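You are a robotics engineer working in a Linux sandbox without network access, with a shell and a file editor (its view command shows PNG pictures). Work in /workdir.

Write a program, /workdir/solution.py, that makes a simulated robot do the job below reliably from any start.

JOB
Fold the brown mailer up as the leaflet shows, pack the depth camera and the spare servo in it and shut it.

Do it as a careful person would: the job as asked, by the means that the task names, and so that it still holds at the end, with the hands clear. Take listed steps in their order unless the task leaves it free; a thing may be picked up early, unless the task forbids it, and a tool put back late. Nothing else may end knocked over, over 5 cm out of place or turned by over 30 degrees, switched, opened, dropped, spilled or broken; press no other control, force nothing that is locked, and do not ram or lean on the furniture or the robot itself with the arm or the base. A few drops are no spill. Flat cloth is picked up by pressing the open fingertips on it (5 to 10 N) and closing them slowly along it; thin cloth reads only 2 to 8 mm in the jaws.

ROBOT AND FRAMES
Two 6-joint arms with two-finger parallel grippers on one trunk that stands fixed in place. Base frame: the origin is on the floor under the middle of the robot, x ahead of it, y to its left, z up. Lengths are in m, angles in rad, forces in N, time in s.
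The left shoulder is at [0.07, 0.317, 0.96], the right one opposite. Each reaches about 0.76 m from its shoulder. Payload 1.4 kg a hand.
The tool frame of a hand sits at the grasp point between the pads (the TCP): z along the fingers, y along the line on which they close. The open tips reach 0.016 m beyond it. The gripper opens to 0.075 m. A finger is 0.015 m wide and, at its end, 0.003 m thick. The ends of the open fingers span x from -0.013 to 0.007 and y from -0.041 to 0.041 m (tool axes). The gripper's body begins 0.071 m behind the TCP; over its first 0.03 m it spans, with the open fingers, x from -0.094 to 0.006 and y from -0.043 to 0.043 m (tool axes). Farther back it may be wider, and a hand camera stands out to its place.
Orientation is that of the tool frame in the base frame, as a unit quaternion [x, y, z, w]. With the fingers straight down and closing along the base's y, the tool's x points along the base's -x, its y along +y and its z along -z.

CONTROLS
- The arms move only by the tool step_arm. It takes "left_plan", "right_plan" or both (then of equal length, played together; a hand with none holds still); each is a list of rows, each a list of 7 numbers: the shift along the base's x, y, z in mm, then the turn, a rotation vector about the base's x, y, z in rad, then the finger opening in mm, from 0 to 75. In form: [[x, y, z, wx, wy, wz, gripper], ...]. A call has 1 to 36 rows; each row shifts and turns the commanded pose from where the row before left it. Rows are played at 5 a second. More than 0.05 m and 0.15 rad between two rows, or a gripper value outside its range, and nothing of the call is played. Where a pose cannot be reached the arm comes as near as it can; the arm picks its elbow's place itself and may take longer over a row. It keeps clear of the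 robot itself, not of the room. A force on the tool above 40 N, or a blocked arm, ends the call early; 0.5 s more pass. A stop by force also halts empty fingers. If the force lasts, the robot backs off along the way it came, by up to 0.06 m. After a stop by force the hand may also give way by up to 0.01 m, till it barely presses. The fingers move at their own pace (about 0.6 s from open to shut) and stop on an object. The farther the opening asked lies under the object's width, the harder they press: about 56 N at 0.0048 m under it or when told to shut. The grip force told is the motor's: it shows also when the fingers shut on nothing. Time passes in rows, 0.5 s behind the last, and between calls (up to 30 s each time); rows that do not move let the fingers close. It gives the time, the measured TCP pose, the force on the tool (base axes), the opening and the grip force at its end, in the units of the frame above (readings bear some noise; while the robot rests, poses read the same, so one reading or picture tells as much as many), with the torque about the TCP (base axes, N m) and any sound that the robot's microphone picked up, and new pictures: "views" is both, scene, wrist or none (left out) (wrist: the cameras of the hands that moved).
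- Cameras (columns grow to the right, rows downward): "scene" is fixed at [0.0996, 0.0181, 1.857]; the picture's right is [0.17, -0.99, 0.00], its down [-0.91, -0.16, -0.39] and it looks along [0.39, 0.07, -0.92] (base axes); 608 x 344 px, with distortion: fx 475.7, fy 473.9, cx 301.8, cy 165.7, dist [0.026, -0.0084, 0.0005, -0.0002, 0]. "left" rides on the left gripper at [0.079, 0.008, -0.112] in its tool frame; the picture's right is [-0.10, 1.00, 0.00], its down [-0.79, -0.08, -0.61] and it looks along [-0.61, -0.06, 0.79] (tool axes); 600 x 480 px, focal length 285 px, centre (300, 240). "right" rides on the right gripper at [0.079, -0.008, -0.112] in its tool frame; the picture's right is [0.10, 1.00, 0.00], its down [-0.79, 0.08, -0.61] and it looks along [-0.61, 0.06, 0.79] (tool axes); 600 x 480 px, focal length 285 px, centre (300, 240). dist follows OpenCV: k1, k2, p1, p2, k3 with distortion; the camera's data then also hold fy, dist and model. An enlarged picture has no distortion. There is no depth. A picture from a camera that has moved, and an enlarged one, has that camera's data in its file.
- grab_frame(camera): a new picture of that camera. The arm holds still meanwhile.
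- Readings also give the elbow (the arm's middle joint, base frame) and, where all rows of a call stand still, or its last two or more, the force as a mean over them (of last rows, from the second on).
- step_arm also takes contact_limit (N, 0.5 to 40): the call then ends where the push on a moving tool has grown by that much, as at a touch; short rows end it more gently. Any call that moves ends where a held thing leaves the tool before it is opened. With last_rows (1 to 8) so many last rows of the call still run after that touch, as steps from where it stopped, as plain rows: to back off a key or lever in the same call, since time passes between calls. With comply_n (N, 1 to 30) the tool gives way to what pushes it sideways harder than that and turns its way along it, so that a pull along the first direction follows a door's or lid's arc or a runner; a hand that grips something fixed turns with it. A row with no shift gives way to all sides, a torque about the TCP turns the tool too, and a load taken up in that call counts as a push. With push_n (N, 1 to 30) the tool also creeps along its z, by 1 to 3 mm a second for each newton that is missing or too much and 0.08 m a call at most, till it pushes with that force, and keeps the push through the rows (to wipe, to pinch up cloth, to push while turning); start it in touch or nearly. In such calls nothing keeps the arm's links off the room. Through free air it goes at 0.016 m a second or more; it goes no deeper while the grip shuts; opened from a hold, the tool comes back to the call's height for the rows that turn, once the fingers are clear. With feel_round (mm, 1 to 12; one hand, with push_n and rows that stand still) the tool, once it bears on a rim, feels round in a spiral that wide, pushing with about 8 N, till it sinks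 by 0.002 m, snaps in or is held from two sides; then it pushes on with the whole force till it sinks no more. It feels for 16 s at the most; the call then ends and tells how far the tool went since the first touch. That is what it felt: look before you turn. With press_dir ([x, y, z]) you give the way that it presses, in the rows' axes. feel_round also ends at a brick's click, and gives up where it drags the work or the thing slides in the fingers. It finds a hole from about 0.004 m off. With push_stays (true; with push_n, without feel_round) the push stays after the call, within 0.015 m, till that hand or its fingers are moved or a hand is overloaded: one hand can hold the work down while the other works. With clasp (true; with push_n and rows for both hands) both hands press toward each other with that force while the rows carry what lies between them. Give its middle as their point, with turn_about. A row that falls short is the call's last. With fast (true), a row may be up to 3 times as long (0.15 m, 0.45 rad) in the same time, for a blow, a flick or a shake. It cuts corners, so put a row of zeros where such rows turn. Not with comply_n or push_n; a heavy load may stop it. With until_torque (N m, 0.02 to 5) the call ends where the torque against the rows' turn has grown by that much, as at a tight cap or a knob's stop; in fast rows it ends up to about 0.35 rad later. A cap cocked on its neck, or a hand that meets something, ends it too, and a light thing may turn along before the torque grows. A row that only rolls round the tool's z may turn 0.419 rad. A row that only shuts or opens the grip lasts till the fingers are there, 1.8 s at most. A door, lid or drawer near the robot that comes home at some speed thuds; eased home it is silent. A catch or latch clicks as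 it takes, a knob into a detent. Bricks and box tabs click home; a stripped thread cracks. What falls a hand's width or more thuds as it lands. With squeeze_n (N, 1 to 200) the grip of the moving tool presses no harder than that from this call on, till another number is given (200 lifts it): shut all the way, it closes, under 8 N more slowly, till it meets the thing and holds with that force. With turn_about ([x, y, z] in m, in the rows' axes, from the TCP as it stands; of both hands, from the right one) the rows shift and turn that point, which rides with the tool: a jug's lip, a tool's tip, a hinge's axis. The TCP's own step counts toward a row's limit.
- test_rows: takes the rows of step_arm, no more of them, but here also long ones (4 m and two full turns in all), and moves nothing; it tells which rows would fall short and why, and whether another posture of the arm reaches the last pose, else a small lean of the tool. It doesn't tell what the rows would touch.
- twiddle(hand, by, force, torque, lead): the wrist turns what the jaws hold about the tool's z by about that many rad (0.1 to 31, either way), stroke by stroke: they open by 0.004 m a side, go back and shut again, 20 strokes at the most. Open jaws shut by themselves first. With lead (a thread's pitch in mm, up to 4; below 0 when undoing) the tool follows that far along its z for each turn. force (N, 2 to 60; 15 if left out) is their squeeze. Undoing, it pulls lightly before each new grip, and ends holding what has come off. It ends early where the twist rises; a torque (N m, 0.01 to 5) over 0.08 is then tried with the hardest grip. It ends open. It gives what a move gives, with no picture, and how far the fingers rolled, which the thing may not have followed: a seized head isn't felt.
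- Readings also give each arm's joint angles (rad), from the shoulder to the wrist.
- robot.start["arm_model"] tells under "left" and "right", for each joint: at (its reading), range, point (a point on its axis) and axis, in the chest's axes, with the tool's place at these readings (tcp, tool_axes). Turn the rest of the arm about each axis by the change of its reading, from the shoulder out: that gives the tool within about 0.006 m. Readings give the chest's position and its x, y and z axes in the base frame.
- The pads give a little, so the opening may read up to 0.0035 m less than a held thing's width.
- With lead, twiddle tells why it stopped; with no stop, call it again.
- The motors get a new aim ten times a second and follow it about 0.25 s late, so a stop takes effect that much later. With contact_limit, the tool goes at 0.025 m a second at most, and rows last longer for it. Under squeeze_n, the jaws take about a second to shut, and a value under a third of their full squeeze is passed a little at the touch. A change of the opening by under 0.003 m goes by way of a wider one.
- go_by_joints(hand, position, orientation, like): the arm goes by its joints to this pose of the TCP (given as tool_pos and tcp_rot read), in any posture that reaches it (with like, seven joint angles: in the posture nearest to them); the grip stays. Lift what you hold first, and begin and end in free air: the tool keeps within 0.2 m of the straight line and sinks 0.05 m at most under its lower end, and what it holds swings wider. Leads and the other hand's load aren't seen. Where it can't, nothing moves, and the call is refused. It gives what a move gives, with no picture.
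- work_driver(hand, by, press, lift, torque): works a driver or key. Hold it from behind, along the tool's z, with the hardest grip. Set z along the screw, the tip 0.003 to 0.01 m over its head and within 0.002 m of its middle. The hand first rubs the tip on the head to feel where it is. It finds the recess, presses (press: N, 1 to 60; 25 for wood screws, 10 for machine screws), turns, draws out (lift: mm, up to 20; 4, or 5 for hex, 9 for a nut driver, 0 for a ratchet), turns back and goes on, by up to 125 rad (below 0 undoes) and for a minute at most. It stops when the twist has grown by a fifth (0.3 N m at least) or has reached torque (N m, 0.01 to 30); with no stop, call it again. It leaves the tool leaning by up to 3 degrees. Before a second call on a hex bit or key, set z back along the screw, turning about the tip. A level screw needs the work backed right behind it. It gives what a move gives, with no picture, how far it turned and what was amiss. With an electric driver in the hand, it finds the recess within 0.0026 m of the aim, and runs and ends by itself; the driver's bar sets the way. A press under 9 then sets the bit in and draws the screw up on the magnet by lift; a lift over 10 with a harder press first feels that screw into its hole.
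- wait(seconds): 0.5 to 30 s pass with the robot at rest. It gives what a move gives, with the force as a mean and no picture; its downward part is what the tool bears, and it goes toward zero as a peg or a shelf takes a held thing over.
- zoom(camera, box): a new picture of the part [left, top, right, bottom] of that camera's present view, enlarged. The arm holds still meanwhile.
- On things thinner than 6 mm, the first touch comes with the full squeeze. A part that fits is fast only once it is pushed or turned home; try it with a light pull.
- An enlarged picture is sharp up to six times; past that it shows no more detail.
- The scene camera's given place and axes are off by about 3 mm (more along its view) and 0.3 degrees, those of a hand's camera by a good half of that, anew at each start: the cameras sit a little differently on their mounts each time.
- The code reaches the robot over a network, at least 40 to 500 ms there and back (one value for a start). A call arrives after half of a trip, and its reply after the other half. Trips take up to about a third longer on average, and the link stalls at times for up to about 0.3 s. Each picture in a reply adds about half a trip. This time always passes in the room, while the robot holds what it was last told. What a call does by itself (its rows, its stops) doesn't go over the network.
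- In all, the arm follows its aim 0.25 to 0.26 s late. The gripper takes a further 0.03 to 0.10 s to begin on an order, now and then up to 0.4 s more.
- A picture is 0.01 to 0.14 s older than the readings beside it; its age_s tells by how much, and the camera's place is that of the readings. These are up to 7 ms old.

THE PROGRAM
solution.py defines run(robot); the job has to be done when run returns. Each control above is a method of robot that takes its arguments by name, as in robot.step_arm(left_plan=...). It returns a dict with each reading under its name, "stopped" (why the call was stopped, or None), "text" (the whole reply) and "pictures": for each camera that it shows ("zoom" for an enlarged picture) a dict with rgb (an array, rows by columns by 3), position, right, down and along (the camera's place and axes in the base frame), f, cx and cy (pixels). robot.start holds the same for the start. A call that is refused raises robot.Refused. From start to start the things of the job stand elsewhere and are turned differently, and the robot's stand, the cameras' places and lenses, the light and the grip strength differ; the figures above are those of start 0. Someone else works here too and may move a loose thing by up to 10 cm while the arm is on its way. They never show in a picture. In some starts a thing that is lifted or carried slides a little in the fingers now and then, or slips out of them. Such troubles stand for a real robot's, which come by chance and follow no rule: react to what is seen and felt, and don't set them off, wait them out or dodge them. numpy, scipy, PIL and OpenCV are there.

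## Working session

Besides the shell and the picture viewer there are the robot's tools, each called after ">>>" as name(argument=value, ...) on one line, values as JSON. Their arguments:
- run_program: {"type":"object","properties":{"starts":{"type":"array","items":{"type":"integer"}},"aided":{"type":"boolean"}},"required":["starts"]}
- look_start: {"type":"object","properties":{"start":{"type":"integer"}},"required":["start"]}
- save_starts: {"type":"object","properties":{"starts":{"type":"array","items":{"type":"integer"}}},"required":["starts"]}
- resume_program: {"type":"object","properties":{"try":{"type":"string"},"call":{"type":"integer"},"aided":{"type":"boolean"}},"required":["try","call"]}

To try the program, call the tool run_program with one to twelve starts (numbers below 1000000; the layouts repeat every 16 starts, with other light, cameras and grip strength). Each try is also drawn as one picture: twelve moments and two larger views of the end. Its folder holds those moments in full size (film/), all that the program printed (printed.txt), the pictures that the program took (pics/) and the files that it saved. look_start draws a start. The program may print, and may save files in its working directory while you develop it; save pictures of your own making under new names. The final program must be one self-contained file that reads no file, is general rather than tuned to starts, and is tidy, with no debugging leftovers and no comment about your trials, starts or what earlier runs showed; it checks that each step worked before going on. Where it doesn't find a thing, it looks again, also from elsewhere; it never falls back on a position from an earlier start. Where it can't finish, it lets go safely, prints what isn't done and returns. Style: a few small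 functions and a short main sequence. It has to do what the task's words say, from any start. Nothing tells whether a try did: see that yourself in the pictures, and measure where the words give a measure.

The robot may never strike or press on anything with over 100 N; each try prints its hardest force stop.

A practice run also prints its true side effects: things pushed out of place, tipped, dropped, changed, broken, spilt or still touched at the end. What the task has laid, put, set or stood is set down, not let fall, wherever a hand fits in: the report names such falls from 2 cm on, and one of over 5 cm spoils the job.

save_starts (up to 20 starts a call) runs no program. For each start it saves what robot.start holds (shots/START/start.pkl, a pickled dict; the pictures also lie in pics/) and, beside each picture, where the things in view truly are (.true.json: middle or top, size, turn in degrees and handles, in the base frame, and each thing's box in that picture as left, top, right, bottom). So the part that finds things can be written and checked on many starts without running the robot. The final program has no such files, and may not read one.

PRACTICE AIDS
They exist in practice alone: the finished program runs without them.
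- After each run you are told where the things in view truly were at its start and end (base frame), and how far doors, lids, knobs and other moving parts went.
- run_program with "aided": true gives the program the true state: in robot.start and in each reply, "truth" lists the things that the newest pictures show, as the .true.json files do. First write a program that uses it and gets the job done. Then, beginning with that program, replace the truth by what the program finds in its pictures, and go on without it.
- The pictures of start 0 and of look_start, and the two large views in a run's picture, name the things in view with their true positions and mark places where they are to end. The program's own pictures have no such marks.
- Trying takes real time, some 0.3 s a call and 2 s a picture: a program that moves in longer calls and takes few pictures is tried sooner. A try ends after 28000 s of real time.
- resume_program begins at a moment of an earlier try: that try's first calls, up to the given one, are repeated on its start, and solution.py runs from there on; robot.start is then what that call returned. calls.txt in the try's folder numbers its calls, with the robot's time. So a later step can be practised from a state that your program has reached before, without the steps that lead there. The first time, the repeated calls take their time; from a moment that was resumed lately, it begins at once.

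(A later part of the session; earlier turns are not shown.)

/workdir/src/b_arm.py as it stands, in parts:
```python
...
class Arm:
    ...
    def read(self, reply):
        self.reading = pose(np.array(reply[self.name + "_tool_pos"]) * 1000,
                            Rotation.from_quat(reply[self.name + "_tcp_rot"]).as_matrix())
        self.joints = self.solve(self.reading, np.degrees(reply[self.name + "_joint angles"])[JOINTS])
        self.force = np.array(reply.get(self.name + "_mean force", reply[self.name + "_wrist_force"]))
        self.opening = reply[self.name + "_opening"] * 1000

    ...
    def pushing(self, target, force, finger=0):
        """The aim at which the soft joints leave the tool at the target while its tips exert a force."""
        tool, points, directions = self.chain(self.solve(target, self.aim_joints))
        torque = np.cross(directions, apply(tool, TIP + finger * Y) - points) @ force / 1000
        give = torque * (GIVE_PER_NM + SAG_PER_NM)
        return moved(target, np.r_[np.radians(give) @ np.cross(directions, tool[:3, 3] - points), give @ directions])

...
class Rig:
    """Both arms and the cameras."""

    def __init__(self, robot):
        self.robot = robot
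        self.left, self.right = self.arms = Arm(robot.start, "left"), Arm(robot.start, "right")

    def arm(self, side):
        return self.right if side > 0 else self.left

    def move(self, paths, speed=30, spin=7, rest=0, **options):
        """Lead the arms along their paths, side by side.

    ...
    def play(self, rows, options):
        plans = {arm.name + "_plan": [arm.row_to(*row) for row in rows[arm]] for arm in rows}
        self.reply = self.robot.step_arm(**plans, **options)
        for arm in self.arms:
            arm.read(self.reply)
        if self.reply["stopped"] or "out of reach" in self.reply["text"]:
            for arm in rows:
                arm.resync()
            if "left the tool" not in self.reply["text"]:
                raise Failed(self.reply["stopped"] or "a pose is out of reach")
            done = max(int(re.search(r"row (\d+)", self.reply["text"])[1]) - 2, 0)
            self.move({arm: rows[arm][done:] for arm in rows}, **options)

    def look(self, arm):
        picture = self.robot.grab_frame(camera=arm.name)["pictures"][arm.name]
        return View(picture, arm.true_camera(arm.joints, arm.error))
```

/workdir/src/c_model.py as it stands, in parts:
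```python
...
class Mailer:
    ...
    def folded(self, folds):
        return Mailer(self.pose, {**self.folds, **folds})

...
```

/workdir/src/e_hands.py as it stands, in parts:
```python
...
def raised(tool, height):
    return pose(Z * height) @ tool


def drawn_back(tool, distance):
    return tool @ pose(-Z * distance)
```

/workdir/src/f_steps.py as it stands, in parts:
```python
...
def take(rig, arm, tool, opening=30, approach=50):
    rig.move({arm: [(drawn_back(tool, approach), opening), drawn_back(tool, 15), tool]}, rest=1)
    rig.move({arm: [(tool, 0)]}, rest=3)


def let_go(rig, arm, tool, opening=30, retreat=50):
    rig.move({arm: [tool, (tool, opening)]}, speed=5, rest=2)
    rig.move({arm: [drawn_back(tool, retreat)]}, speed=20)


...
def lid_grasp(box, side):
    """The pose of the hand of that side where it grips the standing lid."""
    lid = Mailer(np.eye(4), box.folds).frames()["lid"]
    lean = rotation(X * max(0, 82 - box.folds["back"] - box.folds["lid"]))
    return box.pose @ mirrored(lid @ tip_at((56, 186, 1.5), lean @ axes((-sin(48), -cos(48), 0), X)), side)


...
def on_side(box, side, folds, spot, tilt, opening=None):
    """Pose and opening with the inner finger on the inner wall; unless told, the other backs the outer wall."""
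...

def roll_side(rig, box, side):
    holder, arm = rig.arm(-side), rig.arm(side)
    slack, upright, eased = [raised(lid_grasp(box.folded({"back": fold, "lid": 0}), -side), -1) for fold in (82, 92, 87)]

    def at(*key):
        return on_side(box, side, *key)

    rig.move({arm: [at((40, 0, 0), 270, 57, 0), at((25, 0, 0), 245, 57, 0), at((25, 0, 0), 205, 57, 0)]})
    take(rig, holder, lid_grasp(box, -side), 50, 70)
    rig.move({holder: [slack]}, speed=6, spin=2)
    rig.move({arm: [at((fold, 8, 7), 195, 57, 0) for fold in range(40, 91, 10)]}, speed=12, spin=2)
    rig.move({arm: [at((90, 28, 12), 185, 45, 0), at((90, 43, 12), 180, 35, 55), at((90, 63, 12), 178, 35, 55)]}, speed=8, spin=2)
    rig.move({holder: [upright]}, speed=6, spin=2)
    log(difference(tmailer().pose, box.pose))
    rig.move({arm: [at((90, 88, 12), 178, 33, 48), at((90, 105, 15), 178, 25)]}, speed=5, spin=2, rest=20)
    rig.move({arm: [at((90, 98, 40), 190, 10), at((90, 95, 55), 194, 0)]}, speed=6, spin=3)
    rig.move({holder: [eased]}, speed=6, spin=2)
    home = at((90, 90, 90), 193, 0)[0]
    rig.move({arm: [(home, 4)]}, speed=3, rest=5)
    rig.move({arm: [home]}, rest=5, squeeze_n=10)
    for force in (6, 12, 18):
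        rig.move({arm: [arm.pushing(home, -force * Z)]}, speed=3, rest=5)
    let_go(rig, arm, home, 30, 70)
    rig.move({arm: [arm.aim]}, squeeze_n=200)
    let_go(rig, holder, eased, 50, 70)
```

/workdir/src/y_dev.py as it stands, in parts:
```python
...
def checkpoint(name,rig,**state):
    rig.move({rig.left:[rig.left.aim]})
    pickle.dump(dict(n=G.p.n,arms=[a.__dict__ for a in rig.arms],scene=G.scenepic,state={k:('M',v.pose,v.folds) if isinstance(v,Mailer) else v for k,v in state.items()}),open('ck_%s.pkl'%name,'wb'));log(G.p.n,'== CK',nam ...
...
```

```bash
cd /workdir; cat tools/build.py tools/last.sh tools/lib.py tools/dry.py tools/d2.py; cat runs/041_start11/log.txt | cut -c1-200
```

```text
#!/usr/bin/env python3
"""build.py EXP [RUN STAGE]"""
import sys,glob,pickle,re
os_=__import__('os');os_.chdir('/workdir')
src=''.join(open(f).read() for f in sorted(glob.glob('src/[a-y]_*.py')))+open(f'exp/{sys.argv[1]}.py').read()
if len(sys.argv)>2:
    run=glob.glob(f'runs/{sys.argv[2]}')[0];b=open(f'{run}/ck_{sys.argv[3]}.pkl','rb').read()
    print('resume',run[5:],'call',pickle.loads(b)['n']);src+=f'\nSTAGE={sys.argv[3]!r}\nRESUME={b.hex()!r}\n'
else: src+='\nSTAGE=None\nRESUME=None\n'
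compile(src,'s','exec');open('solution.py','w').write(src)
cd /workdir; for d in $(ls -d runs/* | tail -${1:-1}); do echo "## $d"; cut -c1-${2:-220} $d/log.txt; done
import sys,pickle,glob,os,json
for _f in sorted(glob.glob('/workdir/src/[a-x]_*.py')):exec(compile(open(_f).read(),_f,'exec'))
np.set_printoptions(precision=1,suppress=True,linewidth=200)
def tbox(r):
    t=[x for x in r['truth'] if x['name']=='brown mailer'][0]
    return pose([t['centre'][0]*1000,t['centre'][1]*1000,740])@turn(Z,t['yaw'])
def load(p): return pickle.load(open(p,'rb'))
def grid(I,cols,out='v/a.png',scale=1):
    h=max(i.shape[0] for i in I);w=max(i.shape[1] for i in I);M=np.zeros((h*-(-len(I)//cols),w*cols,3),np.uint8)
    for k,i in enumerate(I):M[k//cols*h:k//cols*h+i.shape[0],k%cols*w:k%cols*w+i.shape[1]]=np.clip(i,0,255)
    if scale!=1:M=cv2.resize(M,None,fx=scale,fy=scale,interpolation=cv2.INTER_AREA)
    cv2.imwrite('/workdir/'+out,M[:,:,::-1])
exec(open('/workdir/tools/plan.py').read())
START=load('/workdir/shots/11/start.pkl')
class Dry(Rig):
    def __init__(s,box):
        s.left,s.right=s.arms=Arm(START,'left'),Arm(START,'right');s.rows=[];s.reply={'text':'','stopped':None}
        s.move({s.arm(k):[(ready(box,k),75)] for k in SIDES});s.rows=[]
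    def play(s,rows,opt):
        f=sys._getframe(1)
        while f.f_code.co_name in('move','<genexpr>'):f=f.f_back
        for i in range(len(next(iter(rows.values())))):
            for a in rows:a.row_to(*rows[a][i]);a.joints=a.aim_joints+1e-6;a.opening=max(a.grip,0)
            s.rows.append(('%s:%d'%(f.f_code.co_name,f.f_lineno),{k:(s.arm(k).aim,s.arm(k).grip) for k in SIDES}))
        return True
    def report(s,box,skip=(),touch={},leaf=None,limit=10):
        F=[(n,pose([0,0,-900]) if n in skip else f) for n,f in FR(box.folds)];by={}
        for tag,h in s.rows:by.setdefault(tag,[]).append((F,{k:(inv(box.pose)@T,g,{'x':0,**touch}) for k,(T,g) in h.items()}))
        for tag,K in by.items():
            w=[x for x in worst(K,[box.pose],leaf) if x[0]<limit]
            if w:print('  ',tag,len(K),fmt(w,6))
        s.rows=[]
    def home(s,box): s.move({s.arm(k):[(ready(box,k),75)] for k in SIDES})
Arm.pushing=lambda s,t,f,finger=0:t
def fromck(run,name):
    ck=load(glob.glob('/workdir/runs/%s*/ck_%s.pkl'%(run,name))[0]);M=Mailer(*ck['state']['M'][1:]);r=Dry(M)
    for a,d in zip(r.arms,ck['arms']):a.__dict__=d
    return r,M
_row=Arm.row_to
def row_to(s,*a):
    r=_row(s,*a)
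    if norm(r[:3])>50 or norm(r[3:6])>.15 or not 0<=r[6]<=75:print('BIG',s.name,np.round(r,2).tolist(),s.aim_joints)
    return r
Arm.row_to=row_to
log=lambda *a:0
exec(open('/workdir/tools/dry.py').read())
log=lambda *a:0;tmailer=lambda:b
E={(e,s):96 for e in EAR_ATTITUDES for s in SIDES}
for B in BOX(385,0,-90),BOX(385,40,-90),BOX(395,50,-92):
 b=Mailer(B,{'front':91,'back':75,'flap':17,**E});r=Dry(b);print()
 fold_side(r,b,1);r.rows=[x for x in r.rows if x[0][:4] in('fold','take')];r.report(b.folded({'back':91,'lid':3,'flap':0}),skip=[(k,1) for k in('outer','top','inner')]+list(E)+[('wing',-1)],touch={'lid':70,'flap':70},leaf=175,limit=10)
242 roll_sid r(193 -10 55) B=81 F=87 LF=96 Li=1 Lo=48 RB=95 RF=95 Ro=48
243 take l(-59 70 131)F(0 10 -1)g50.0 LB=95 flap=10 lid=1
244 take l(-59 71 135)g2.2 tilt1 flap=3
245 roll_sid l(-59 71 133)F(0 10 2)g2.2 d(0 -3 0)
246 roll_sid r(73 -6 112) Ri=6 Ro=91 Rt=7
247 roll_sid r(70 -0 68)g55.0 RF=96 Ri=12 Rt=49
248 roll_sid l(-57 46 134)g2.2 B=91 RF=95 Rt=50
[-1.  2.  0.  0.  0. -1.]
249 roll_sid r(66 2 51)g36.7 Ri=9 Rt=94
250 roll_sid r(66 4 34)g35.9 Ri=41 Rt=98
251 roll_sid l(-59 59 135)F(-1 -8 -1)g2.2 B=86 RB=92 RF=91 Ri=48
252 roll_sid r(76 3 31)F(1 -2 12)g14.3 d(-3 2 0) Ri=94 Rt=75
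253 roll_sid r(77 3 30)F(1 -3 12)g14.6
254 roll_sid r(77 3 29)F(0 -5 19)g14.6
255 roll_sid r(78 2 24)F(1 -3 17)g14.8 RB=90 Ro=89
256 roll_sid r(78 1 17)F(-1 1 16)g15.2 RF=89 Ri=97
257 let_go r(79 3 21)g29.8 d(4 -7 0) tilt1 B=85 Ri=92
258 let_go r(74 -33 79)g29.6 d(3 -3 0) tilt1 RB=88 Ri=57 Ro=52 Rt=57
259 roll_sid r(76 -35 78)g29.6 tilt1
260 let_go l(-60 63 136)g50.2 B=83 flap=10
261 let_go l(-114 71 178)g50.2
262 observe r(226 -41 173) l(-225 -67 169)g73.1
265 snap
   at [414.   6.] -93 flap=10 B=83 F=87 LB=95 LF=96 Lo=48 Lt=1 Li=1 RB=88 RF=89 Ro=52 Rt=57 Ri=57
266 == CK s1 t=559
267 roll_sid l(-195 -10 54)
268 take r(56 66 139)g49.8
269 take r(56 68 138)g2.2 d(0 -2 0) flap=3
270 roll_sid r(57 70 138)F(2 -7 -0)g2.2 d(-1 4 0) B=81
271 roll_sid l(-74 -12 110) tilt1 Li=6 Lo=91 Lt=7
272 roll_sid l(-71 -5 67)g55.0 LF=99 Li=12 Lt=50
273 roll_sid r(56 46 139)F(-0 5 6)g2.2 B=91 LF=97 Lt=54
[2. 0. 0. 0. 0. 0.]
274 roll_sid l(-67 -3 48)g36.7 Lt=98
275 roll_sid l(-65 -1 33)g32.8 LF=94 Li=44
276 roll_sid r(57 56 139)g2.2 d(-2 -0 0) B=89 LB=92 lid=-2
277 roll_sid l(-75 -0 30)F(-3 -6 14)g16.6 LB=94 Li=84 Lt=82
278 roll_sid l(-75 -0 30)F(-1 -4 15)g17.0 LF=93
279 roll_sid l(-75 -1 28)F(-0 -6 20)g17.3
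280 roll_sid l(-74 -1 22)F(-1 -3 20)g18.5 Lt=83
281 roll_sid l(-74 -2 18)F(-0 -2 20)g19.2 LB=92 LF=92
282 let_go l(-74 -2 23)g30.4 d(-3 -5 0) B=87 LB=89 LF=89 Li=80 Lo=89 lid=0
283 let_go l(-74 -37 78)g30.4 d(0 -5 0) B=84 Li=49 Lo=56 Lt=59 lid=2
284 roll_sid l(-77 -40 77)g30.4 Lo=54 Lt=60
285 let_go r(57 64 139)g49.8 flap=10 lid=1
286 let_go r(111 70 180)g49.8
287 observe r(229 -34 172) l(-221 -60 171) Lo=52 Lt=58
290 snap
   at [408.   9.] -93 flap=10 B=84 F=87 LB=89 LF=89 Lo=52 Lt=58 Li=49 RB=88 RF=89 Ro=51 Rt=56 Ri=57
291 == CK s2 t=614
end t=614
```

```bash
cd /workdir && cat tools/plan.py exp/cal.py exp/e2.py exp/e3.py; ls runs/041_start11 runs/041_start11/pics runs/041_start11/film
```

```text
exec(open('/workdir/tools/lib.py').read())
from scipy.spatial import cKDTree
DT=np.array([cv2.distanceTransform((~m).astype('u1'),cv2.DIST_L2,5)/2 for m in PANEL_MAPS])
def boxpts(lo,hi,s=9):
    g=np.stack(np.meshgrid(*[np.linspace(a,b,max(2,int((b-a)/s)+2)) for a,b in zip(lo,hi)]),-1).reshape(-1,3)
    return g[((g==lo)|(g==hi)).any(1)]
_C={}
def cloud(g):
    g=round(g)
    if g not in _C:
        P=[]
        for z in np.arange(16,-61,-4):
            x0=np.interp(-z,[-16,0,20,37,44,49],[-4,-20,-38,-58,-75,-93]);t=np.interp(-z,[-15,0,15,28,42],[2.5,4.5,8,15,32]);t=min(t,max(46-g/2,24))
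            for x in np.linspace(x0,6.5,int((6.5-x0)/9)+2):
                for y in(g/2,g/2+t):P+=[(x,y,z),(x,-y,z)]
        P=[np.array(P),boxpts((-94,-43,-100),(6,43,-62),12),boxpts((0,-10,-128),(76,10,-112),12),boxpts((72,-20,-135),(98,20,-105),12)]
        P+=[np.array([(-44+r*cos(a),r*sin(a),z) for z,r in((-115,30),(-130,30),(-145,38),(-165,42),(-185,38),(-200,20)) for a in range(0,360,24)])]
        _C[g]=np.vstack(P)
    return _C[g]
def ori(az,tilt,roll=0):
    """fingers point toward azimuth az (box frame), tilt from vertical; roll 0: camera on the low/back side"""
    return axes([cos(az)*sin(tilt),sin(az)*sin(tilt),-cos(tilt)],np.array([-cos(az)*cos(tilt),-sin(az)*cos(tilt),-sin(tilt)]))@rotation(Z*roll)
def H(p,R,at=(1,0,16)): return pose(p,R)@pose(-np.array(at,float))
def BOX(x0,y0=0,yaw=-90): return pose([x0,y0,740])@turn(Z,yaw)
def ik(T,side):
    """side -1 left. returns margins dict and arm points"""
    W=apply(T,(-44,0,-166));b=np.array([60,-side*300,960]);e=unit((W-b)*[1,1,0]);z=T[:3,2];l=np.cross(Z,e)
    u=unit(z-l*(z@l));p3=W-74*u;s=b+20*e;d=norm(p3-s)
    el=np.degrees(np.arctan2((p3-s)[2],(p3-s)@e));dd=min(d,515.9)
    up=el+np.degrees(np.arccos((264**2+dd**2-252**2)/(2*264*dd)));p2=s+264*(e*cos(up)+Z*sin(up))
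    fe=np.degrees(np.arctan2((p3-p2)[2],(p3-p2)@e));j4=wrap(fe-np.degrees(np.arctan2(u[2],u@e))-13.8)
    a4=np.cross(u,l);j6=np.degrees(np.arctan2(np.cross(-a4,T[:3,0])@-z,-a4@T[:3,0]));j5=np.degrees(np.arcsin(z@l))
    pts=np.array([p2+(p3-p2)*t for t in np.linspace(0,1,8)]+[p3+a4*45,W+a4*55,W])
    return dict(reach=(505-d)/2,near=d-115,j4=88-abs(j4),j5=78-abs(j5),j6=118-abs(j6)),pts,(j4,j5,j6)
def pdist(M,P,names=None):
    out={}
    for i,(n,f) in enumerate(M.frames().items() if isinstance(M,Mailer) else M):
        q=(P-f[:3,3])@f[:3,:3];s=(q[:,:2]-MAP_ORIGIN)*2+.5;c=np.clip(s,0,(879,799))
        out[n]=np.hypot(DT[i,c[:,1].astype(int),c[:,0].astype(int)]+norm(s-c,axis=1)/2,np.maximum(abs(q[:,2]-1.5)-1.5,0))
    return out
def margins(key,boxes,leaf=None):
    """key: (frames, {side:(T_box,grip,{panel:tiplen})})"""
    F,hands=key;m={};C={}
    def put(k,v): m[k]=min(m.get(k,1e9),v)
    for s,(T,g,touch) in hands.items():
        c=cloud(g);P=C[s]=apply(T,c);depth=16-c[:,2];h='LR'[s>0]
        scale=np.clip(depth/50,.35,1)
        for n,d in pdist(F,P).items():put(h+str(n).replace("'",'').replace(' ',''),((d-1)/scale)[depth>=abs(touch.get(n,0))].min())
        for n,f in F:
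            if n==next(iter(touch),0) and g<5:put(h+'face',np.degrees(np.arcsin(-np.sign(touch[n])*f[:3,2]@T[:3,2]))+3)
        put(h+'table',(P[:,2]/scale)[depth>=30].min())
    for B in boxes:
        A={}
        for s,(T,g,touch) in hands.items():
            r,pts,_=ik(B@T,s);h='LR'[s>0];W=apply(B,C[s][::3]);A[s]=np.vstack([W,pts]),np.r_[np.zeros(len(W)),np.full(len(pts),36)]
            for k,v in r.items():put(h+k,v)
            P,R=A[s];cam=np.r_[cloud(g)[::3,0]>20,np.zeros(len(pts),bool)];put(h+'body',(np.hypot(np.maximum(P[:,0]-150,0),np.maximum(P[:,2]-855,0))+np.minimum(np.maximum(P[:,0]-150,P[:,2]-855),0)-R-np.where(cam,14,30)).min());put(h+'base',np.hypot(W[:,0]-60,W[:,1]+s*300).min()-125)
            if leaf:put(h+'leaf',(np.hypot(np.maximum(B[0,3]+leaf-P[:,0],0),np.maximum(P[:,2]-960,0))-R).min())
        if len(A)==2:put('arms',(norm(A[1][0][:,None]-A[-1][0],axis=2)-A[1][1][:,None]-A[-1][1]).min()-15)
    return m
def FR(folds): return list(Mailer(np.eye(4),folds).frames().items())
def worst(keys,boxes,leaf=None,cut=-1e9):
    m={}
    for i,k in enumerate(keys):
        for n,v in margins(k,boxes,leaf).items():
            if v<m.get(n,(1e9,))[0]:m[n]=(v,i)
        if min(m.values())[0]<cut:break
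    return sorted((v,n,i) for n,(v,i) in m.items())
def fmt(w,n=5): return ' '.join('%s@%d=%.0f'%(k,i,v) for v,k,i in w[:n])
def search(make,lo,hi,boxes,leaf=None,n=300,top=3,seed=0,it=120):
    rng=np.random.default_rng(seed);lo,hi=np.array(lo,float),np.array(hi,float)
    def f(x,cut=-1e9):
        w=worst(make(*x),boxes,leaf,cut);return -3*np.log(sum(np.exp(-v/3) for v,_,_ in w)),w
    R=[];cut=-1e9
    for _ in range(n):
        x=rng.uniform(lo,hi);R.append((*f(x,cut),x));R=sorted(R,key=lambda r:-r[0])[:top]
        if len(R)==top:cut=R[-1][0]
    for s,w,x in R:
        for k in range(it):
            y=np.clip(x+rng.normal(size=len(x))*(hi-lo)*.08*(1-k/it*.85)*(rng.random(len(x))<.6),lo,hi);s2,w2=f(y,s)
            if s2>s:s,w,x=s2,w2,y
        print(x.round(),fmt(w,6))
def draw(key,eye=(150,-600,400),size=420,B=None):
    F,hands=key;eye=np.array(eye,float);C=inv(pose(eye,axes(np.array([0,20,70])-eye,np.cross(np.array([0,20,70])-eye,Z+1e-3*Y))));im=np.full((size,size,3),(120,150,190),np.uint8);items=[]
    pj=lambda P:(lambda q:(q[:,:2]/q[:,2:]*size*1.45+size/2,q[:,2]))(apply(C,P))
    for i,(n,f) in enumerate(F):
        r,c=np.nonzero(PANEL_MAPS[i,::3,::3]);u,d=pj(apply(f,np.c_[c*1.5+MAP_ORIGIN[0],r*1.5+MAP_ORIGIN[1],0*r+1.5]))
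        e=cv2.erode(PANEL_MAPS[i,::3,::3].astype('u1'),np.ones((3,3)))[r,c]
        items.append((u,d,np.outer(.4+.6*e,np.array([230,190,140])*(.65+.35*abs(f[:3,2]@unit([.3,.5,.8]))))))
    for s,(T,g,_) in hands.items():
        u,d=pj(apply(T,cloud(g)));items.append((u,d,np.tile([200,0,0] if s>0 else [0,90,0],(len(d),1))))
    u,d,c=map(np.concatenate,zip(*items));o=np.argsort(-d);u=u[o].astype(int).clip(0,size-2)
    u=(u[:,None]+np.array([(0,0),(0,1),(1,0),(1,1)])).reshape(-1,2);im[u[:,1],u[:,0]]=np.repeat(c[o],4,0)
    return im
def on(folds,panel,p): return apply(Mailer(np.eye(4),folds).frames()[panel],p)
def polish(make,x,spread,boxes,leaf=None,it=400,seed=0,bias={}):
    rng=np.random.default_rng(seed);x=np.array(x,float).ravel();spread=np.array(spread,float).ravel()
    def f(x,cut=-1e9):
        w=worst(make(*x),boxes,leaf,cut-max([0,*bias.values()]));return -3*np.log(sum(np.exp(-(v+bias.get(n,0))/3) for v,n,_ in w)),w
    s,w=f(x);print('start',fmt(w,6))
    for k in range(it):
        y=x+rng.normal(size=len(x))*spread*(1-k/it*.8)*(rng.random(len(x))<max(.25,2.5/len(x)));s2,w2=f(y,s)
        if s2>s+.01:s,w,x=s2,w2,y
    print([int(v) for v in x.round()],fmt(w,7));return x
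def kk(t,ts,A): return [np.interp(t,ts,c) for c in np.reshape(A,(len(ts),-1)).T]
def survey_poses(arm,B,n):
    rng=np.random.default_rng(1);sg=1 if arm.name=='left' else -1;out=[]
    while len(out)<n:
        p=np.array([B[0,3]+rng.uniform(-50,90),B[1,3]+sg*rng.uniform(120,170),rng.uniform(800,870)])
        az=-sg*rng.uniform(20,120);t=rng.uniform(0,55)
        T=pose(p,axes([cos(az)*sin(t),sin(az)*sin(t),-cos(t)],np.array([-cos(az),-sin(az),0])))@turn(Z,rng.uniform(-100,100))
        q=arm.solve(T,arm.zero)
        if abs(difference(arm.chain(q)[0],T)).max()<.1 and (q>arm.range[:,0]+9).all() and (q<arm.range[:,1]-9).all() and q[2]>55 and apply(T,[-44,0,-200])[0]>220:out.append((q[5],T))
    return [T for _,T in sorted(out,key=lambda a:a[0])]
def experiment(rig,stage):
    M=Mailer(tbox(rig.robot.start));S={a:[] for a in rig.arms}
    P={a:survey_poses(a,M.pose,9) for a in rig.arms}
    for i in range(9):
        rig.move({a:[(P[a][i],75)] for a in rig.arms},speed=45,spin=8,rest=3)
        for a in rig.arms:
            v=rig.look(a);c=locate_camera(v,M)
            if c is not None:S[a].append((a.joints,v.pose,c))
    for a in rig.arms:learn_errors(a,S[a]);log(len(S[a]),a.error)
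    D=axes(-Z,-X)
    rig.move({rig.left:[pose([330,250,880],D)],rig.right:[pose([330,-250,880],D)]},rest=2)
    checkpoint('cal',rig,B=M.pose)
def see(rig,M,loose=(),arms=None):
    V=[rig.look(a) for a in arms or rig.arms];M=refit(seek(M,V,60,48),V,loose)
    t=tmailer();log('   see',M.pose[:2,3],'%.1f'%heading(M.pose[:,0]),'true',t.pose[:2,3],'%.0f'%heading(t.pose[:,0]),*['%s %.1f/%.1f'%(n,M.folds[n],t.folds[n]) for n in loose]);return M
def drag(rig,M,goal):
    mid=np.array([0,40,3])
    for k in range(3):
        d=wrap(heading(goal[:,0])-heading(M.pose[:,0]));c=apply(M.pose,mid);sh=apply(goal,mid)-c
        if abs(d)<4 and norm(sh)<12:break
        d=np.clip(d,-50,50)
        P=lambda s,t,h:tip_at(c+sh*t+rotation(Z*d*(t-.5))@(-s*95*Y)+Z*h,facing(s*35,13))
        def Q(s,t,mu):
            v=unit(P(s,t+.01,0)[:3,3]-P(s,t,0)[:3,3]);return rig.arm(s).pushing(P(s,t,0),7*(mu*v-Z))
        rig.move({rig.arm(s):[(P(s,0,50),0),P(s,0,6)] for s in(-1,1)},rest=1)
        rig.move({rig.arm(s):[Q(s,0,0)] for s in(-1,1)},speed=3,rest=1);st('press',pose(Z*740),*rig.arms)
        for ts in((.1,.2,.3,.4,.5),(.6,.7,.8,.9,1)):
            rig.move({rig.arm(s):[Q(s,t,.5) for t in ts] for s in(-1,1)},speed=12);st('drag',pose(Z*740),*rig.arms)
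        log('   want',*[apply(P(s,1,0),TIP) for s in(-1,1)])
        rig.move({rig.arm(s):[P(s,1,0),P(s,1,4),P(s,1,90)] for s in(-1,1)},rest=3)
        M=see(rig,Mailer(pose(sh)@turn(Z,d,c)@M.pose))
    return M
def pinch(rig,M,side,near,c,d,width,sq,press,top=40,lean=5):
    a=rig.arm(side);R=facing(180,lean);s=-np.sign(R[:,1]@d);B=M.pose
    def P(h,roll,g):
        p=np.array([*c,3+h]);return B@mirrored(turn(np.cross(d,Z),roll,p)@tip_at(p,R,s*g/2),near)
    def S(t): st(t+' A%s'%apply(inv(B)@a.pose,(1,near*s*a.opening/2,16)),B,a,at=(1,-near*s*a.opening/2,16))
    rig.move({a:[(P(60,-2,74),74),P(5,-2,74)]},rest=2);snap(B);S('above')
    rig.move({a:[P(-1.5,-2,74)]},speed=3,rest=2);S('touch')
    rig.move({a:[(P(-1.5,-2,width),width-2)]},rest=5,squeeze_n=sq);S('close')
    rig.move({a:[P(-press,-2,width)]},speed=3,rest=1);S('press')
    rig.move({a:[(P(-press,-2,width),45)]},rest=4);S('sq')
    for rr in((1,4,8,12),(16,20,25),(30,35,top)):
        rig.move({a:[P(-press-r*.2,r,width) for r in rr]},rest=0);S('roll%d'%rr[-1])
    rig.move({a:[(a.aim,75)]},rest=2)
    rig.move({a:[P(0,top,70),P(10,top,70),P(70,10,75)]},rest=3,squeeze_n=200);S('up')
def experiment(rig,stage,B=None,M=None):
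    near=1
    if stage=='cal':
        M=drag(rig,Mailer(B),pose([390,85*near,740])@turn(Z,180))
        rig.move({rig.arm(s):[(tip_at([350,-s*230+40,860],facing(s*70,15)),75)] for s in(-1,1)},rest=3);M=see(rig,M)
        checkpoint('B',rig,M=M)
    pinch(rig,M,-near,near,(-22,-44),-Y,67.8,16,8)
    rig.move({rig.arm(s):[(tip_at([350,-s*230+40,860],facing(s*70,15)),75)] for s in(-1,1)},rest=3);M=see(rig,M.folded({'front':15}),['front'])
    pinch(rig,M,near,near,(0,203),Y,63,14,8)
    rig.move({rig.arm(s):[(tip_at([350,-s*230+40,860],facing(s*70,15)),75)] for s in(-1,1)},rest=3);M=see(rig,M.folded({'flap':15}),['front','flap'])
    checkpoint('pinched',rig,M=M)
def pinch(rig,M,side,near,c,d,width,sq,press,top=40,lean=5):
    a=rig.arm(side);R=facing(180,lean);s=-np.sign(R[:,1]@d);B=M.pose
    def P(h,roll,g,F=0):
        p=np.array([*c,3+h]);return a.pushing(B@mirrored(turn(np.cross(d,Z),roll,p)@tip_at(p,R,s*g/2),near),-F*Z,near*s*g/2)
    def S(t): st(t+' A%s'%apply(inv(B)@a.pose,(1,near*s*a.opening/2,16)),B,a,at=(1,-near*s*a.opening/2,16))
    rig.move({a:[(P(60,-2,74),74),P(5,-2,74)]},rest=2);snap(B)
    rig.move({a:[P(-2,-2.5,74)]},speed=3,rest=2);S('touch')
    rig.move({a:[(P(-2,-2.5,width),width-1)]},rest=4,squeeze_n=sq);S('close')
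    rig.move({a:[P(-1,-2.8,width,press)]},speed=3,rest=1);S('press')
    rig.move({a:[(a.aim,45)]},rest=3);S('sq')
    for rr in((1,4,8,12),(16,20,25),(30,35,top)):
        rig.move({a:[P(-1,r,width,press) for r in rr]},rest=0);S('roll%d'%rr[-1])
    rig.move({a:[(a.aim,75)]},rest=2)
    rig.move({a:[P(0,top,70),P(10,top,70),P(70,10,75)]},speed=15,rest=3,squeeze_n=200);S('up')
def experiment(rig,stage,B=None,M=None):
    near=1;L,R=rig.arms
    if stage=='pinched':
        pinch(rig,M,-near,near,(-22,-44),-Y,67.8,12,20)
        rig.move({rig.arm(s):[(tip_at([350,-s*230+40,860],facing(s*70,15)),0)] for s in(-1,1)},rest=3);M=see(rig,M.folded({'front':15}),['front'])
        checkpoint('p2',rig,M=M)
    B=M.pose;A=facing(270,57,90);Hd=B@tip_at((0,15,4),facing(90,45,-90))
    rig.move({L:[raised(Hd,60),raised(Hd,4)],R:[B@tip_at((0,285,50),A),B@tip_at((0,280,3.5),A)]},rest=2);snap(B,(0,60,60),260)
    rig.move({L:[Hd,L.pushing(Hd,-12*Z)],R:[B@tip_at((0,270,3.5),A),B@tip_at((0,252,3.5),A)]},speed=5,rest=2);st('in',B,L,R)
    f=lambda th:{'back':th,'flap':17+min(th,12)*.4,'lid':min(th*.8,10)}
    for th in(5,15,30,45,60,75,90,100):
        rig.move({R:[B@touching(f(t),'flap',(0,253),A) for t in(th-5,th)]},speed=15);st('b%d'%th,B,R)
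    rig.move({R:[B@touching({'back':t,'flap':17},'flap',(0,253),A,g) for t,g in((100,0),(90,0),(80,0),(70,0),(60,0),(50,3),(40,8))]},speed=25,rest=2);st('rel',B,L,R);snap(B,(0,60,60),260)
    checkpoint('b1',rig,M=M)
runs/041_start11:
calls.txt
ck_s1.pkl
ck_s2.pkl
film
film.png
log.txt
mech.pkl
pics
printed.txt
rec.pkl
solution.py

runs/041_start11/film:
00_433s.png
01_458s.png
02_458s.png
03_482s.png
04_509s.png
05_509s.png
06_536s.png
07_536s.png
08_566s.png
09_597s.png
10_597s.png
11_614s.png

runs/041_start11/pics:
316_left.json
316_left.png
317_right.json
317_right.png
318_zoom.json
318_zoom.png
343_left.json
343_left.png
344_right.json
344_right.png
345_zoom.json
345_zoom.png
```

```bash
cd /workdir && cat > exp/e10.py <<'EOF'
def experiment(rig,stage,M=None):
    box=M;side=1
    holder, arm = rig.arm(-side), rig.arm(side)
    slack, upright, eased = [raised(lid_grasp(box.folded({"back": fold, "lid": 0}), -side), -1) for fold in (82, 92, 87)]
    at=lambda *key:on_side(box, side, *key)
    if stage=='u2':
        rig.move({arm: [at((40, 0, 0), 270, 57, 0), at((25, 0, 0), 245, 57, 0), at((25, 0, 0), 205, 57, 0)]})
        take(rig, holder, lid_grasp(box, -side), 50, 70)
        rig.move({holder: [slack]}, speed=6, spin=2)
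        rig.move({arm: [at((fold, 8, 7), 195, 57, 0) for fold in range(40, 91, 10)]}, speed=12, spin=2)
        rig.move({arm: [at((90, 28, 12), 185, 45, 0), at((90, 43, 12), 180, 35, 55), at((90, 63, 12), 178, 35, 55)]}, speed=8, spin=2)
        rig.move({holder: [upright]}, speed=6, spin=2)
        rig.move({arm: [at((90, 88, 12), 178, 33, 48), at((90, 105, 15), 178, 25)]}, speed=5, spin=2, rest=20)
        rig.move({arm: [at((90, 98, 40), 190, 10), at((90, 95, 55), 194, 0)]}, speed=6, spin=3)
        checkpoint('mid',rig,M=M)
    home = at((90, 90, 90), 195, 0)[0]
    rig.move({holder: [raised(lid_grasp(box.folded({"back": 90, "lid": 0}), -side), -1)]}, speed=6, spin=2)
    rig.move({arm: [at((90, 90, 70), 198, 0)]}, speed=3, rest=5)
    rig.move({arm: [(home,20)]}, speed=3, rest=3)
    rig.move({arm: [(home, 0)]}, speed=3, rest=5)
    rig.move({arm: [raised(home,2)]}, speed=3, rest=20)
    rig.move({arm: [home]}, rest=5, squeeze_n=12)
    for force in (10, 20, 26):
        rig.move({arm: [arm.pushing(home, -force * Z)]}, speed=3, rest=5)
    rig.look(arm)
    let_go(rig, arm, home, 30, 70)
    rig.move({arm: [arm.aim]}, squeeze_n=200)
    let_go(rig, holder, eased, 50, 70)
EOF
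python3 tools/build.py e10 040_start11 u2
```

```text
resume 040_start11 call 241
```

>>> resume_program(try="040_start11", call=241, aided=true)

```text
start 11: the program ran to its end; ended at 566 s after 25 calls; force stops 0; side effects: none; picture: runs/042_start11/film.png
truly, at the start (base frame, m): brown mailer middle [0.416, -0.017, 0.741], turned -96.0 degrees; depth camera middle [0.358, -0.314, 0.749], turned -64.0 degrees; brown mailer inside top [0.42, -0.017, 0.743], turned -96.0 degrees; spare servo middle [0.383, 0.296, 0.75], turned 124.0 degrees; brown mailer left front ear middle [0.347, 0.094, 0.741], turned to -0.0 degrees (shut 90.0, open 0.0); brown mailer left outer wall middle [0.429, 0.097, 0.741], turned to -0.0 degrees (shut 90.0, open 0.0); brown mailer front wall middle [0.335, -0.008, 0.741], turned to 0.0 degrees (shut 90.0, open 0.0); brown mailer left wall top middle [0.432, 0.13, 0.741], turned to -0.0 degrees (shut 90.0, open 0.0); brown mailer left inner wall middle [0.436, 0.163, 0.741], turned to -0.0 degrees (shut 90.0, open 0.0); brown mailer right front ear middle [0.325, -0.11, 0.741], turned to -0.0 degrees (shut 90.0, open 0.0); brown mailer left back ear middle [0.508, 0.076, 0.741], turned to 0.0 degrees (shut 90.0, open 0.0); brown mailer right outer wall middle [0.404, -0.13, 0.741], turned to -0.0 degrees (shut 90.0, open 0.0); brown mailer right wall top middle [0.4, -0.164, 0.741], turned to -0.0 degrees (shut 90.0, open 0.0); brown mailer back wall middle [0.498, -0.026, 0.741], turned to -0.0 degrees (shut 90.0, open 0.0); brown mailer right inner wall middle [0.397, -0.196, 0.741], turned to -0.0 degrees (shut 90.0, open 0.0); brown mailer right back ear middle [0.485, -0.127, 0.741], turned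 to 0.0 degrees (shut 90.0, open 0.0)
truly, at the end (base frame, m): brown mailer middle [0.43, 0.002, 0.741], turned -92.0 degrees; depth camera middle [0.358, -0.314, 0.749], turned -64.0 degrees; brown mailer inside top [0.434, 0.002, 0.743], turned -92.0 degrees; spare servo middle [0.384, 0.237, 0.75], turned 124.0 degrees; brown mailer right front ear middle [0.396, -0.077, 0.772], turned to 89.4 degrees (shut 90.0, open 0.0); brown mailer right wall top middle [0.427, -0.078, 0.803], turned to 83.4 degrees (shut 90.0, open 0.0); brown mailer right inner wall middle [0.427, -0.074, 0.774], turned to 95.9 degrees (shut 90.0, open 0.0); brown mailer right outer wall middle [0.426, -0.081, 0.772], turned to 89.6 degrees (shut 90.0, open 0.0); brown mailer left lid wing middle [0.487, 0.094, 0.852], turned to 0.1 degrees (shut 90.0, open 0.0); brown mailer front wall middle [0.377, 0.004, 0.772], turned to 86.8 degrees (shut 90.0, open 0.0); brown mailer right back ear middle [0.456, -0.079, 0.771], turned to 89.4 degrees (shut 90.0, open 0.0); brown mailer right lid wing middle [0.48, -0.094, 0.852], turned to -0.9 degrees (shut 90.0, open 0.0); brown mailer tuck flap middle [0.479, 0.0, 0.929], turned to 10.5 degrees (shut 90.0, open 0.0); brown mailer left inner wall middle [0.436, 0.151, 0.814], turned to 1.1 degrees (shut 90.0, open 0.0); brown mailer lid middle [0.483, 0.0, 0.852], turned to -0.0 degrees (shut 90.0, open 0.0); brown mailer back wall middle [0.482, 0.0, 0.772], turned to 89.1 degrees (shut 90.0, open 0.0)
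truly, parts that move: brown mailer left front ear turns from 90 (shut) to 0 (open) degrees: -0 at the start, -0 to 96.4 on the way, 96.4 at the end; brown mailer left outer wall turns from 90 (shut) to 0 (open) degrees: -0 at the start, -0 to 48.4 on the way, 48.4 at the end; brown mailer front wall turns from 90 (shut) to 0 (open) degrees: 0 at the start, 0 to 86.8 on the way, 86.8 at the end; brown mailer left wall top turns from 90 (shut) to 0 (open) degrees: -0 at the start, -0 to 1.2 on the way, 1.2 at the end; brown mailer left inner wall turns from 90 (shut) to 0 (open) degrees: -0 at the start, -0 to 1.3 on the way, 1.1 at the end; brown mailer right front ear turns from 90 (shut) to 0 (open) degrees: -0 at the start, -0 to 95.8 on the way, 89.4 at the end; brown mailer left back ear turns from 90 (shut) to 0 (open) degrees: 0 at the start, 0 to 94.6 on the way, 94.6 at the end; brown mailer right outer wall turns from 90 (shut) to 0 (open) degrees: -0 at the start, -0 to 90.6 on the way, 89.6 at the end
```

```bash
cd /workdir && sh tools/last.sh
```

```text
## runs/042_start11
242 experime r(193 -10 55) B=81 F=87 LF=96 Li=1 Lo=48 RB=95 RF=95 Ro=48
243 take l(-59 71 135)g50.0 LB=95 flap=10 lid=1
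244 take l(-60 72 132)F(0 8 0)g2.2 d(0 -3 -1) flap=3
245 experime l(-59 71 132)F(0 10 1)g2.2
246 experime r(72 -4 112) Ri=6 Ro=91 Rt=8
247 experime r(74 -3 69)g55.3 d(-4 5 0) B=83 RF=96 Ri=12 Rt=47 lid=-0
248 experime l(-57 46 133)g2.2 B=91 Rt=48 lid=1
249 experime r(67 -2 51)g37.0 Ri=9 Rt=93
250 experime r(66 1 34)g32.5 RF=94 Ri=42 Rt=99
251 == CK mid t=533
252 experime l(-58 49 134)g2.2 tilt1 lid=-1
253 experime r(69 1 26)g27.5 Ri=55
254 experime r(75 2 26)g21.1 tilt1 RB=89 RF=90 Ri=68 Ro=89 Rt=94
255 experime r(79 0 26)g8.4 Ri=110 Rt=70
256 experime r(79 0 27)g8.4
257 experime r(78 0 26)g9.0
258 !! heard: click
258 experime r(80 -1 22)F(1 -2 18)g9.2 tilt1 Ri=100 Rt=81
259 experime r(79 -4 12)F(-1 2 14)g9.4 Ri=98 Rt=82
260 experime r(80 -7 3)F(-1 3 13)g9.4 Ri=97 Rt=84
262 let_go r(77 0 17)g30.2 d(6 -7 -1) tilt1 B=89
263 let_go r(71 -37 78)g30.2 tilt1
264 experime r(74 -39 77)g30.2 tilt1
265 let_go l(-63 52 136)F(-0 -7 -0)g49.8 d(3 14 0) flap=10
266 let_go l(-117 57 179)g49.8
end t=566
```

View /workdir/runs/042_start11/film.png

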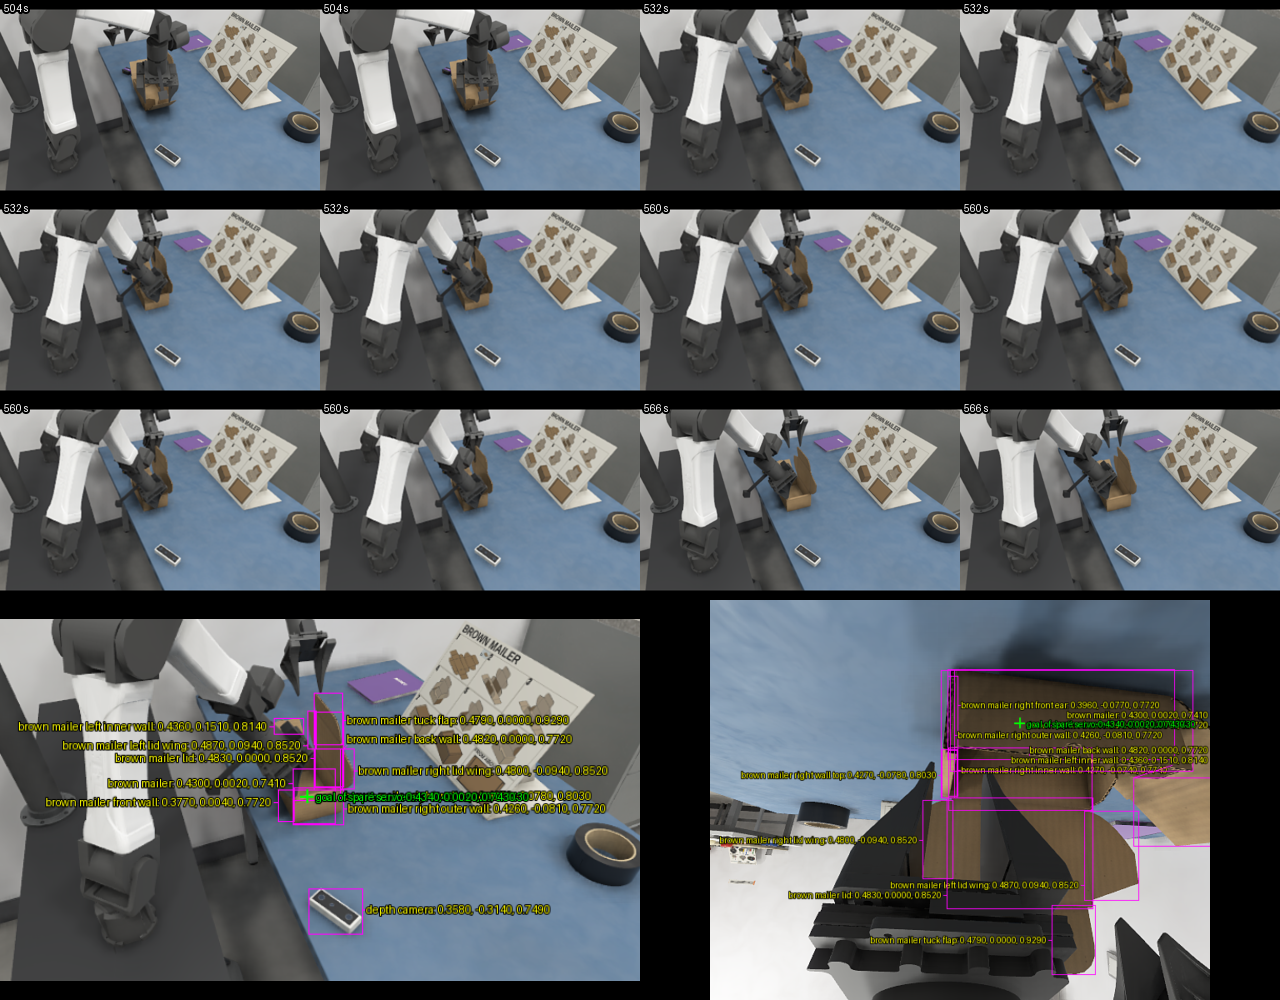

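```bash
cd /workdir && python3 - <<'EOF'
s=open('src/f_steps.py').read()
a=s.index('def roll_side')
s=s[:a]+'''def seat_tab(rig, arm, tool):
    """Squeeze the rolled wall shut and stroke it down with a light grip till its tab clicks."""
    rig.heard = ""
    for squeeze in (14, 18, 22):
        rig.move({arm: [(arm.aim, 20), tool]}, speed=3, rest=3, squeeze_n=200)
        rig.move({arm: [(tool, 0)]}, rest=20)
        rig.move({arm: [tool]}, rest=4, squeeze_n=squeeze)
        rig.move({arm: [arm.pushing(tool, -(squeeze + 4) * Z)]}, speed=2, rest=10)
        if "click" in rig.heard:
            break
    rig.move({arm: [(arm.pose, 0), (arm.pose, 30)]}, speed=4, rest=4)
    rig.move({arm: [drawn_back(tool, 70)]}, speed=20, squeeze_n=200)


def roll_side(rig, box, side):
    holder, arm = rig.arm(-side), rig.arm(side)
    slack, upright, eased = [raised(lid_grasp(box.folded({"back": fold, "lid": 0}), -side), -1) for fold in (82, 92, 90)]

    def at(*key):
        return on_side(box, side, *key)

    rig.move({arm: [at((40, 0, 0), 270, 57, 0), at((25, 0, 0), 245, 57, 0), at((25, 0, 0), 205, 57, 0)]})
    take(rig, holder, lid_grasp(box, -side), 50, 70)
    rig.move({holder: [slack]}, speed=6, spin=2)
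    rig.move({arm: [at((fold, 8, 7), 195, 57, 0) for fold in range(40, 91, 10)]}, speed=12, spin=2)
    rig.move({arm: [at((90, 28, 12), 185, 45, 0), at((90, 43, 12), 180, 35, 55), at((90, 63, 12), 178, 35, 55)]}, speed=8, spin=2)
    rig.move({holder: [upright]}, speed=6, spin=2)
    rig.move({arm: [at((90, 88, 12), 178, 33, 48), at((90, 105, 15), 178, 25)]}, speed=5, spin=2, rest=20)
    rig.move({arm: [at((90, 98, 40), 190, 10), at((90, 95, 55), 194, 0)], holder: [upright, eased]}, speed=6, spin=3)
    rig.move({arm: [at((90, 90, 70), 198, 0)]}, speed=3, rest=3)
    seat_tab(rig, arm, at((90, 90, 90), 193, 0)[0])
    let_go(rig, holder, eased, 50, 70)
'''
open('src/f_steps.py','w').write(s)
s=open('src/b_arm.py').read()
s=s.replace('''        for arm in self.arms:
            arm.read(self.reply)
''','''        self.heard += " ".join(re.findall("heard: .*", self.reply["text"]))
        for arm in self.arms:
            arm.read(self.reply)
''').replace('''    """Both arms and the cameras."""
''','''    """Both arms and the cameras."""

    heard = ""
''')
open('src/b_arm.py','w').write(s)
EOF
python3 tools/build.py e9 040_start11 u2
```

```text
resume 040_start11 call 241
```

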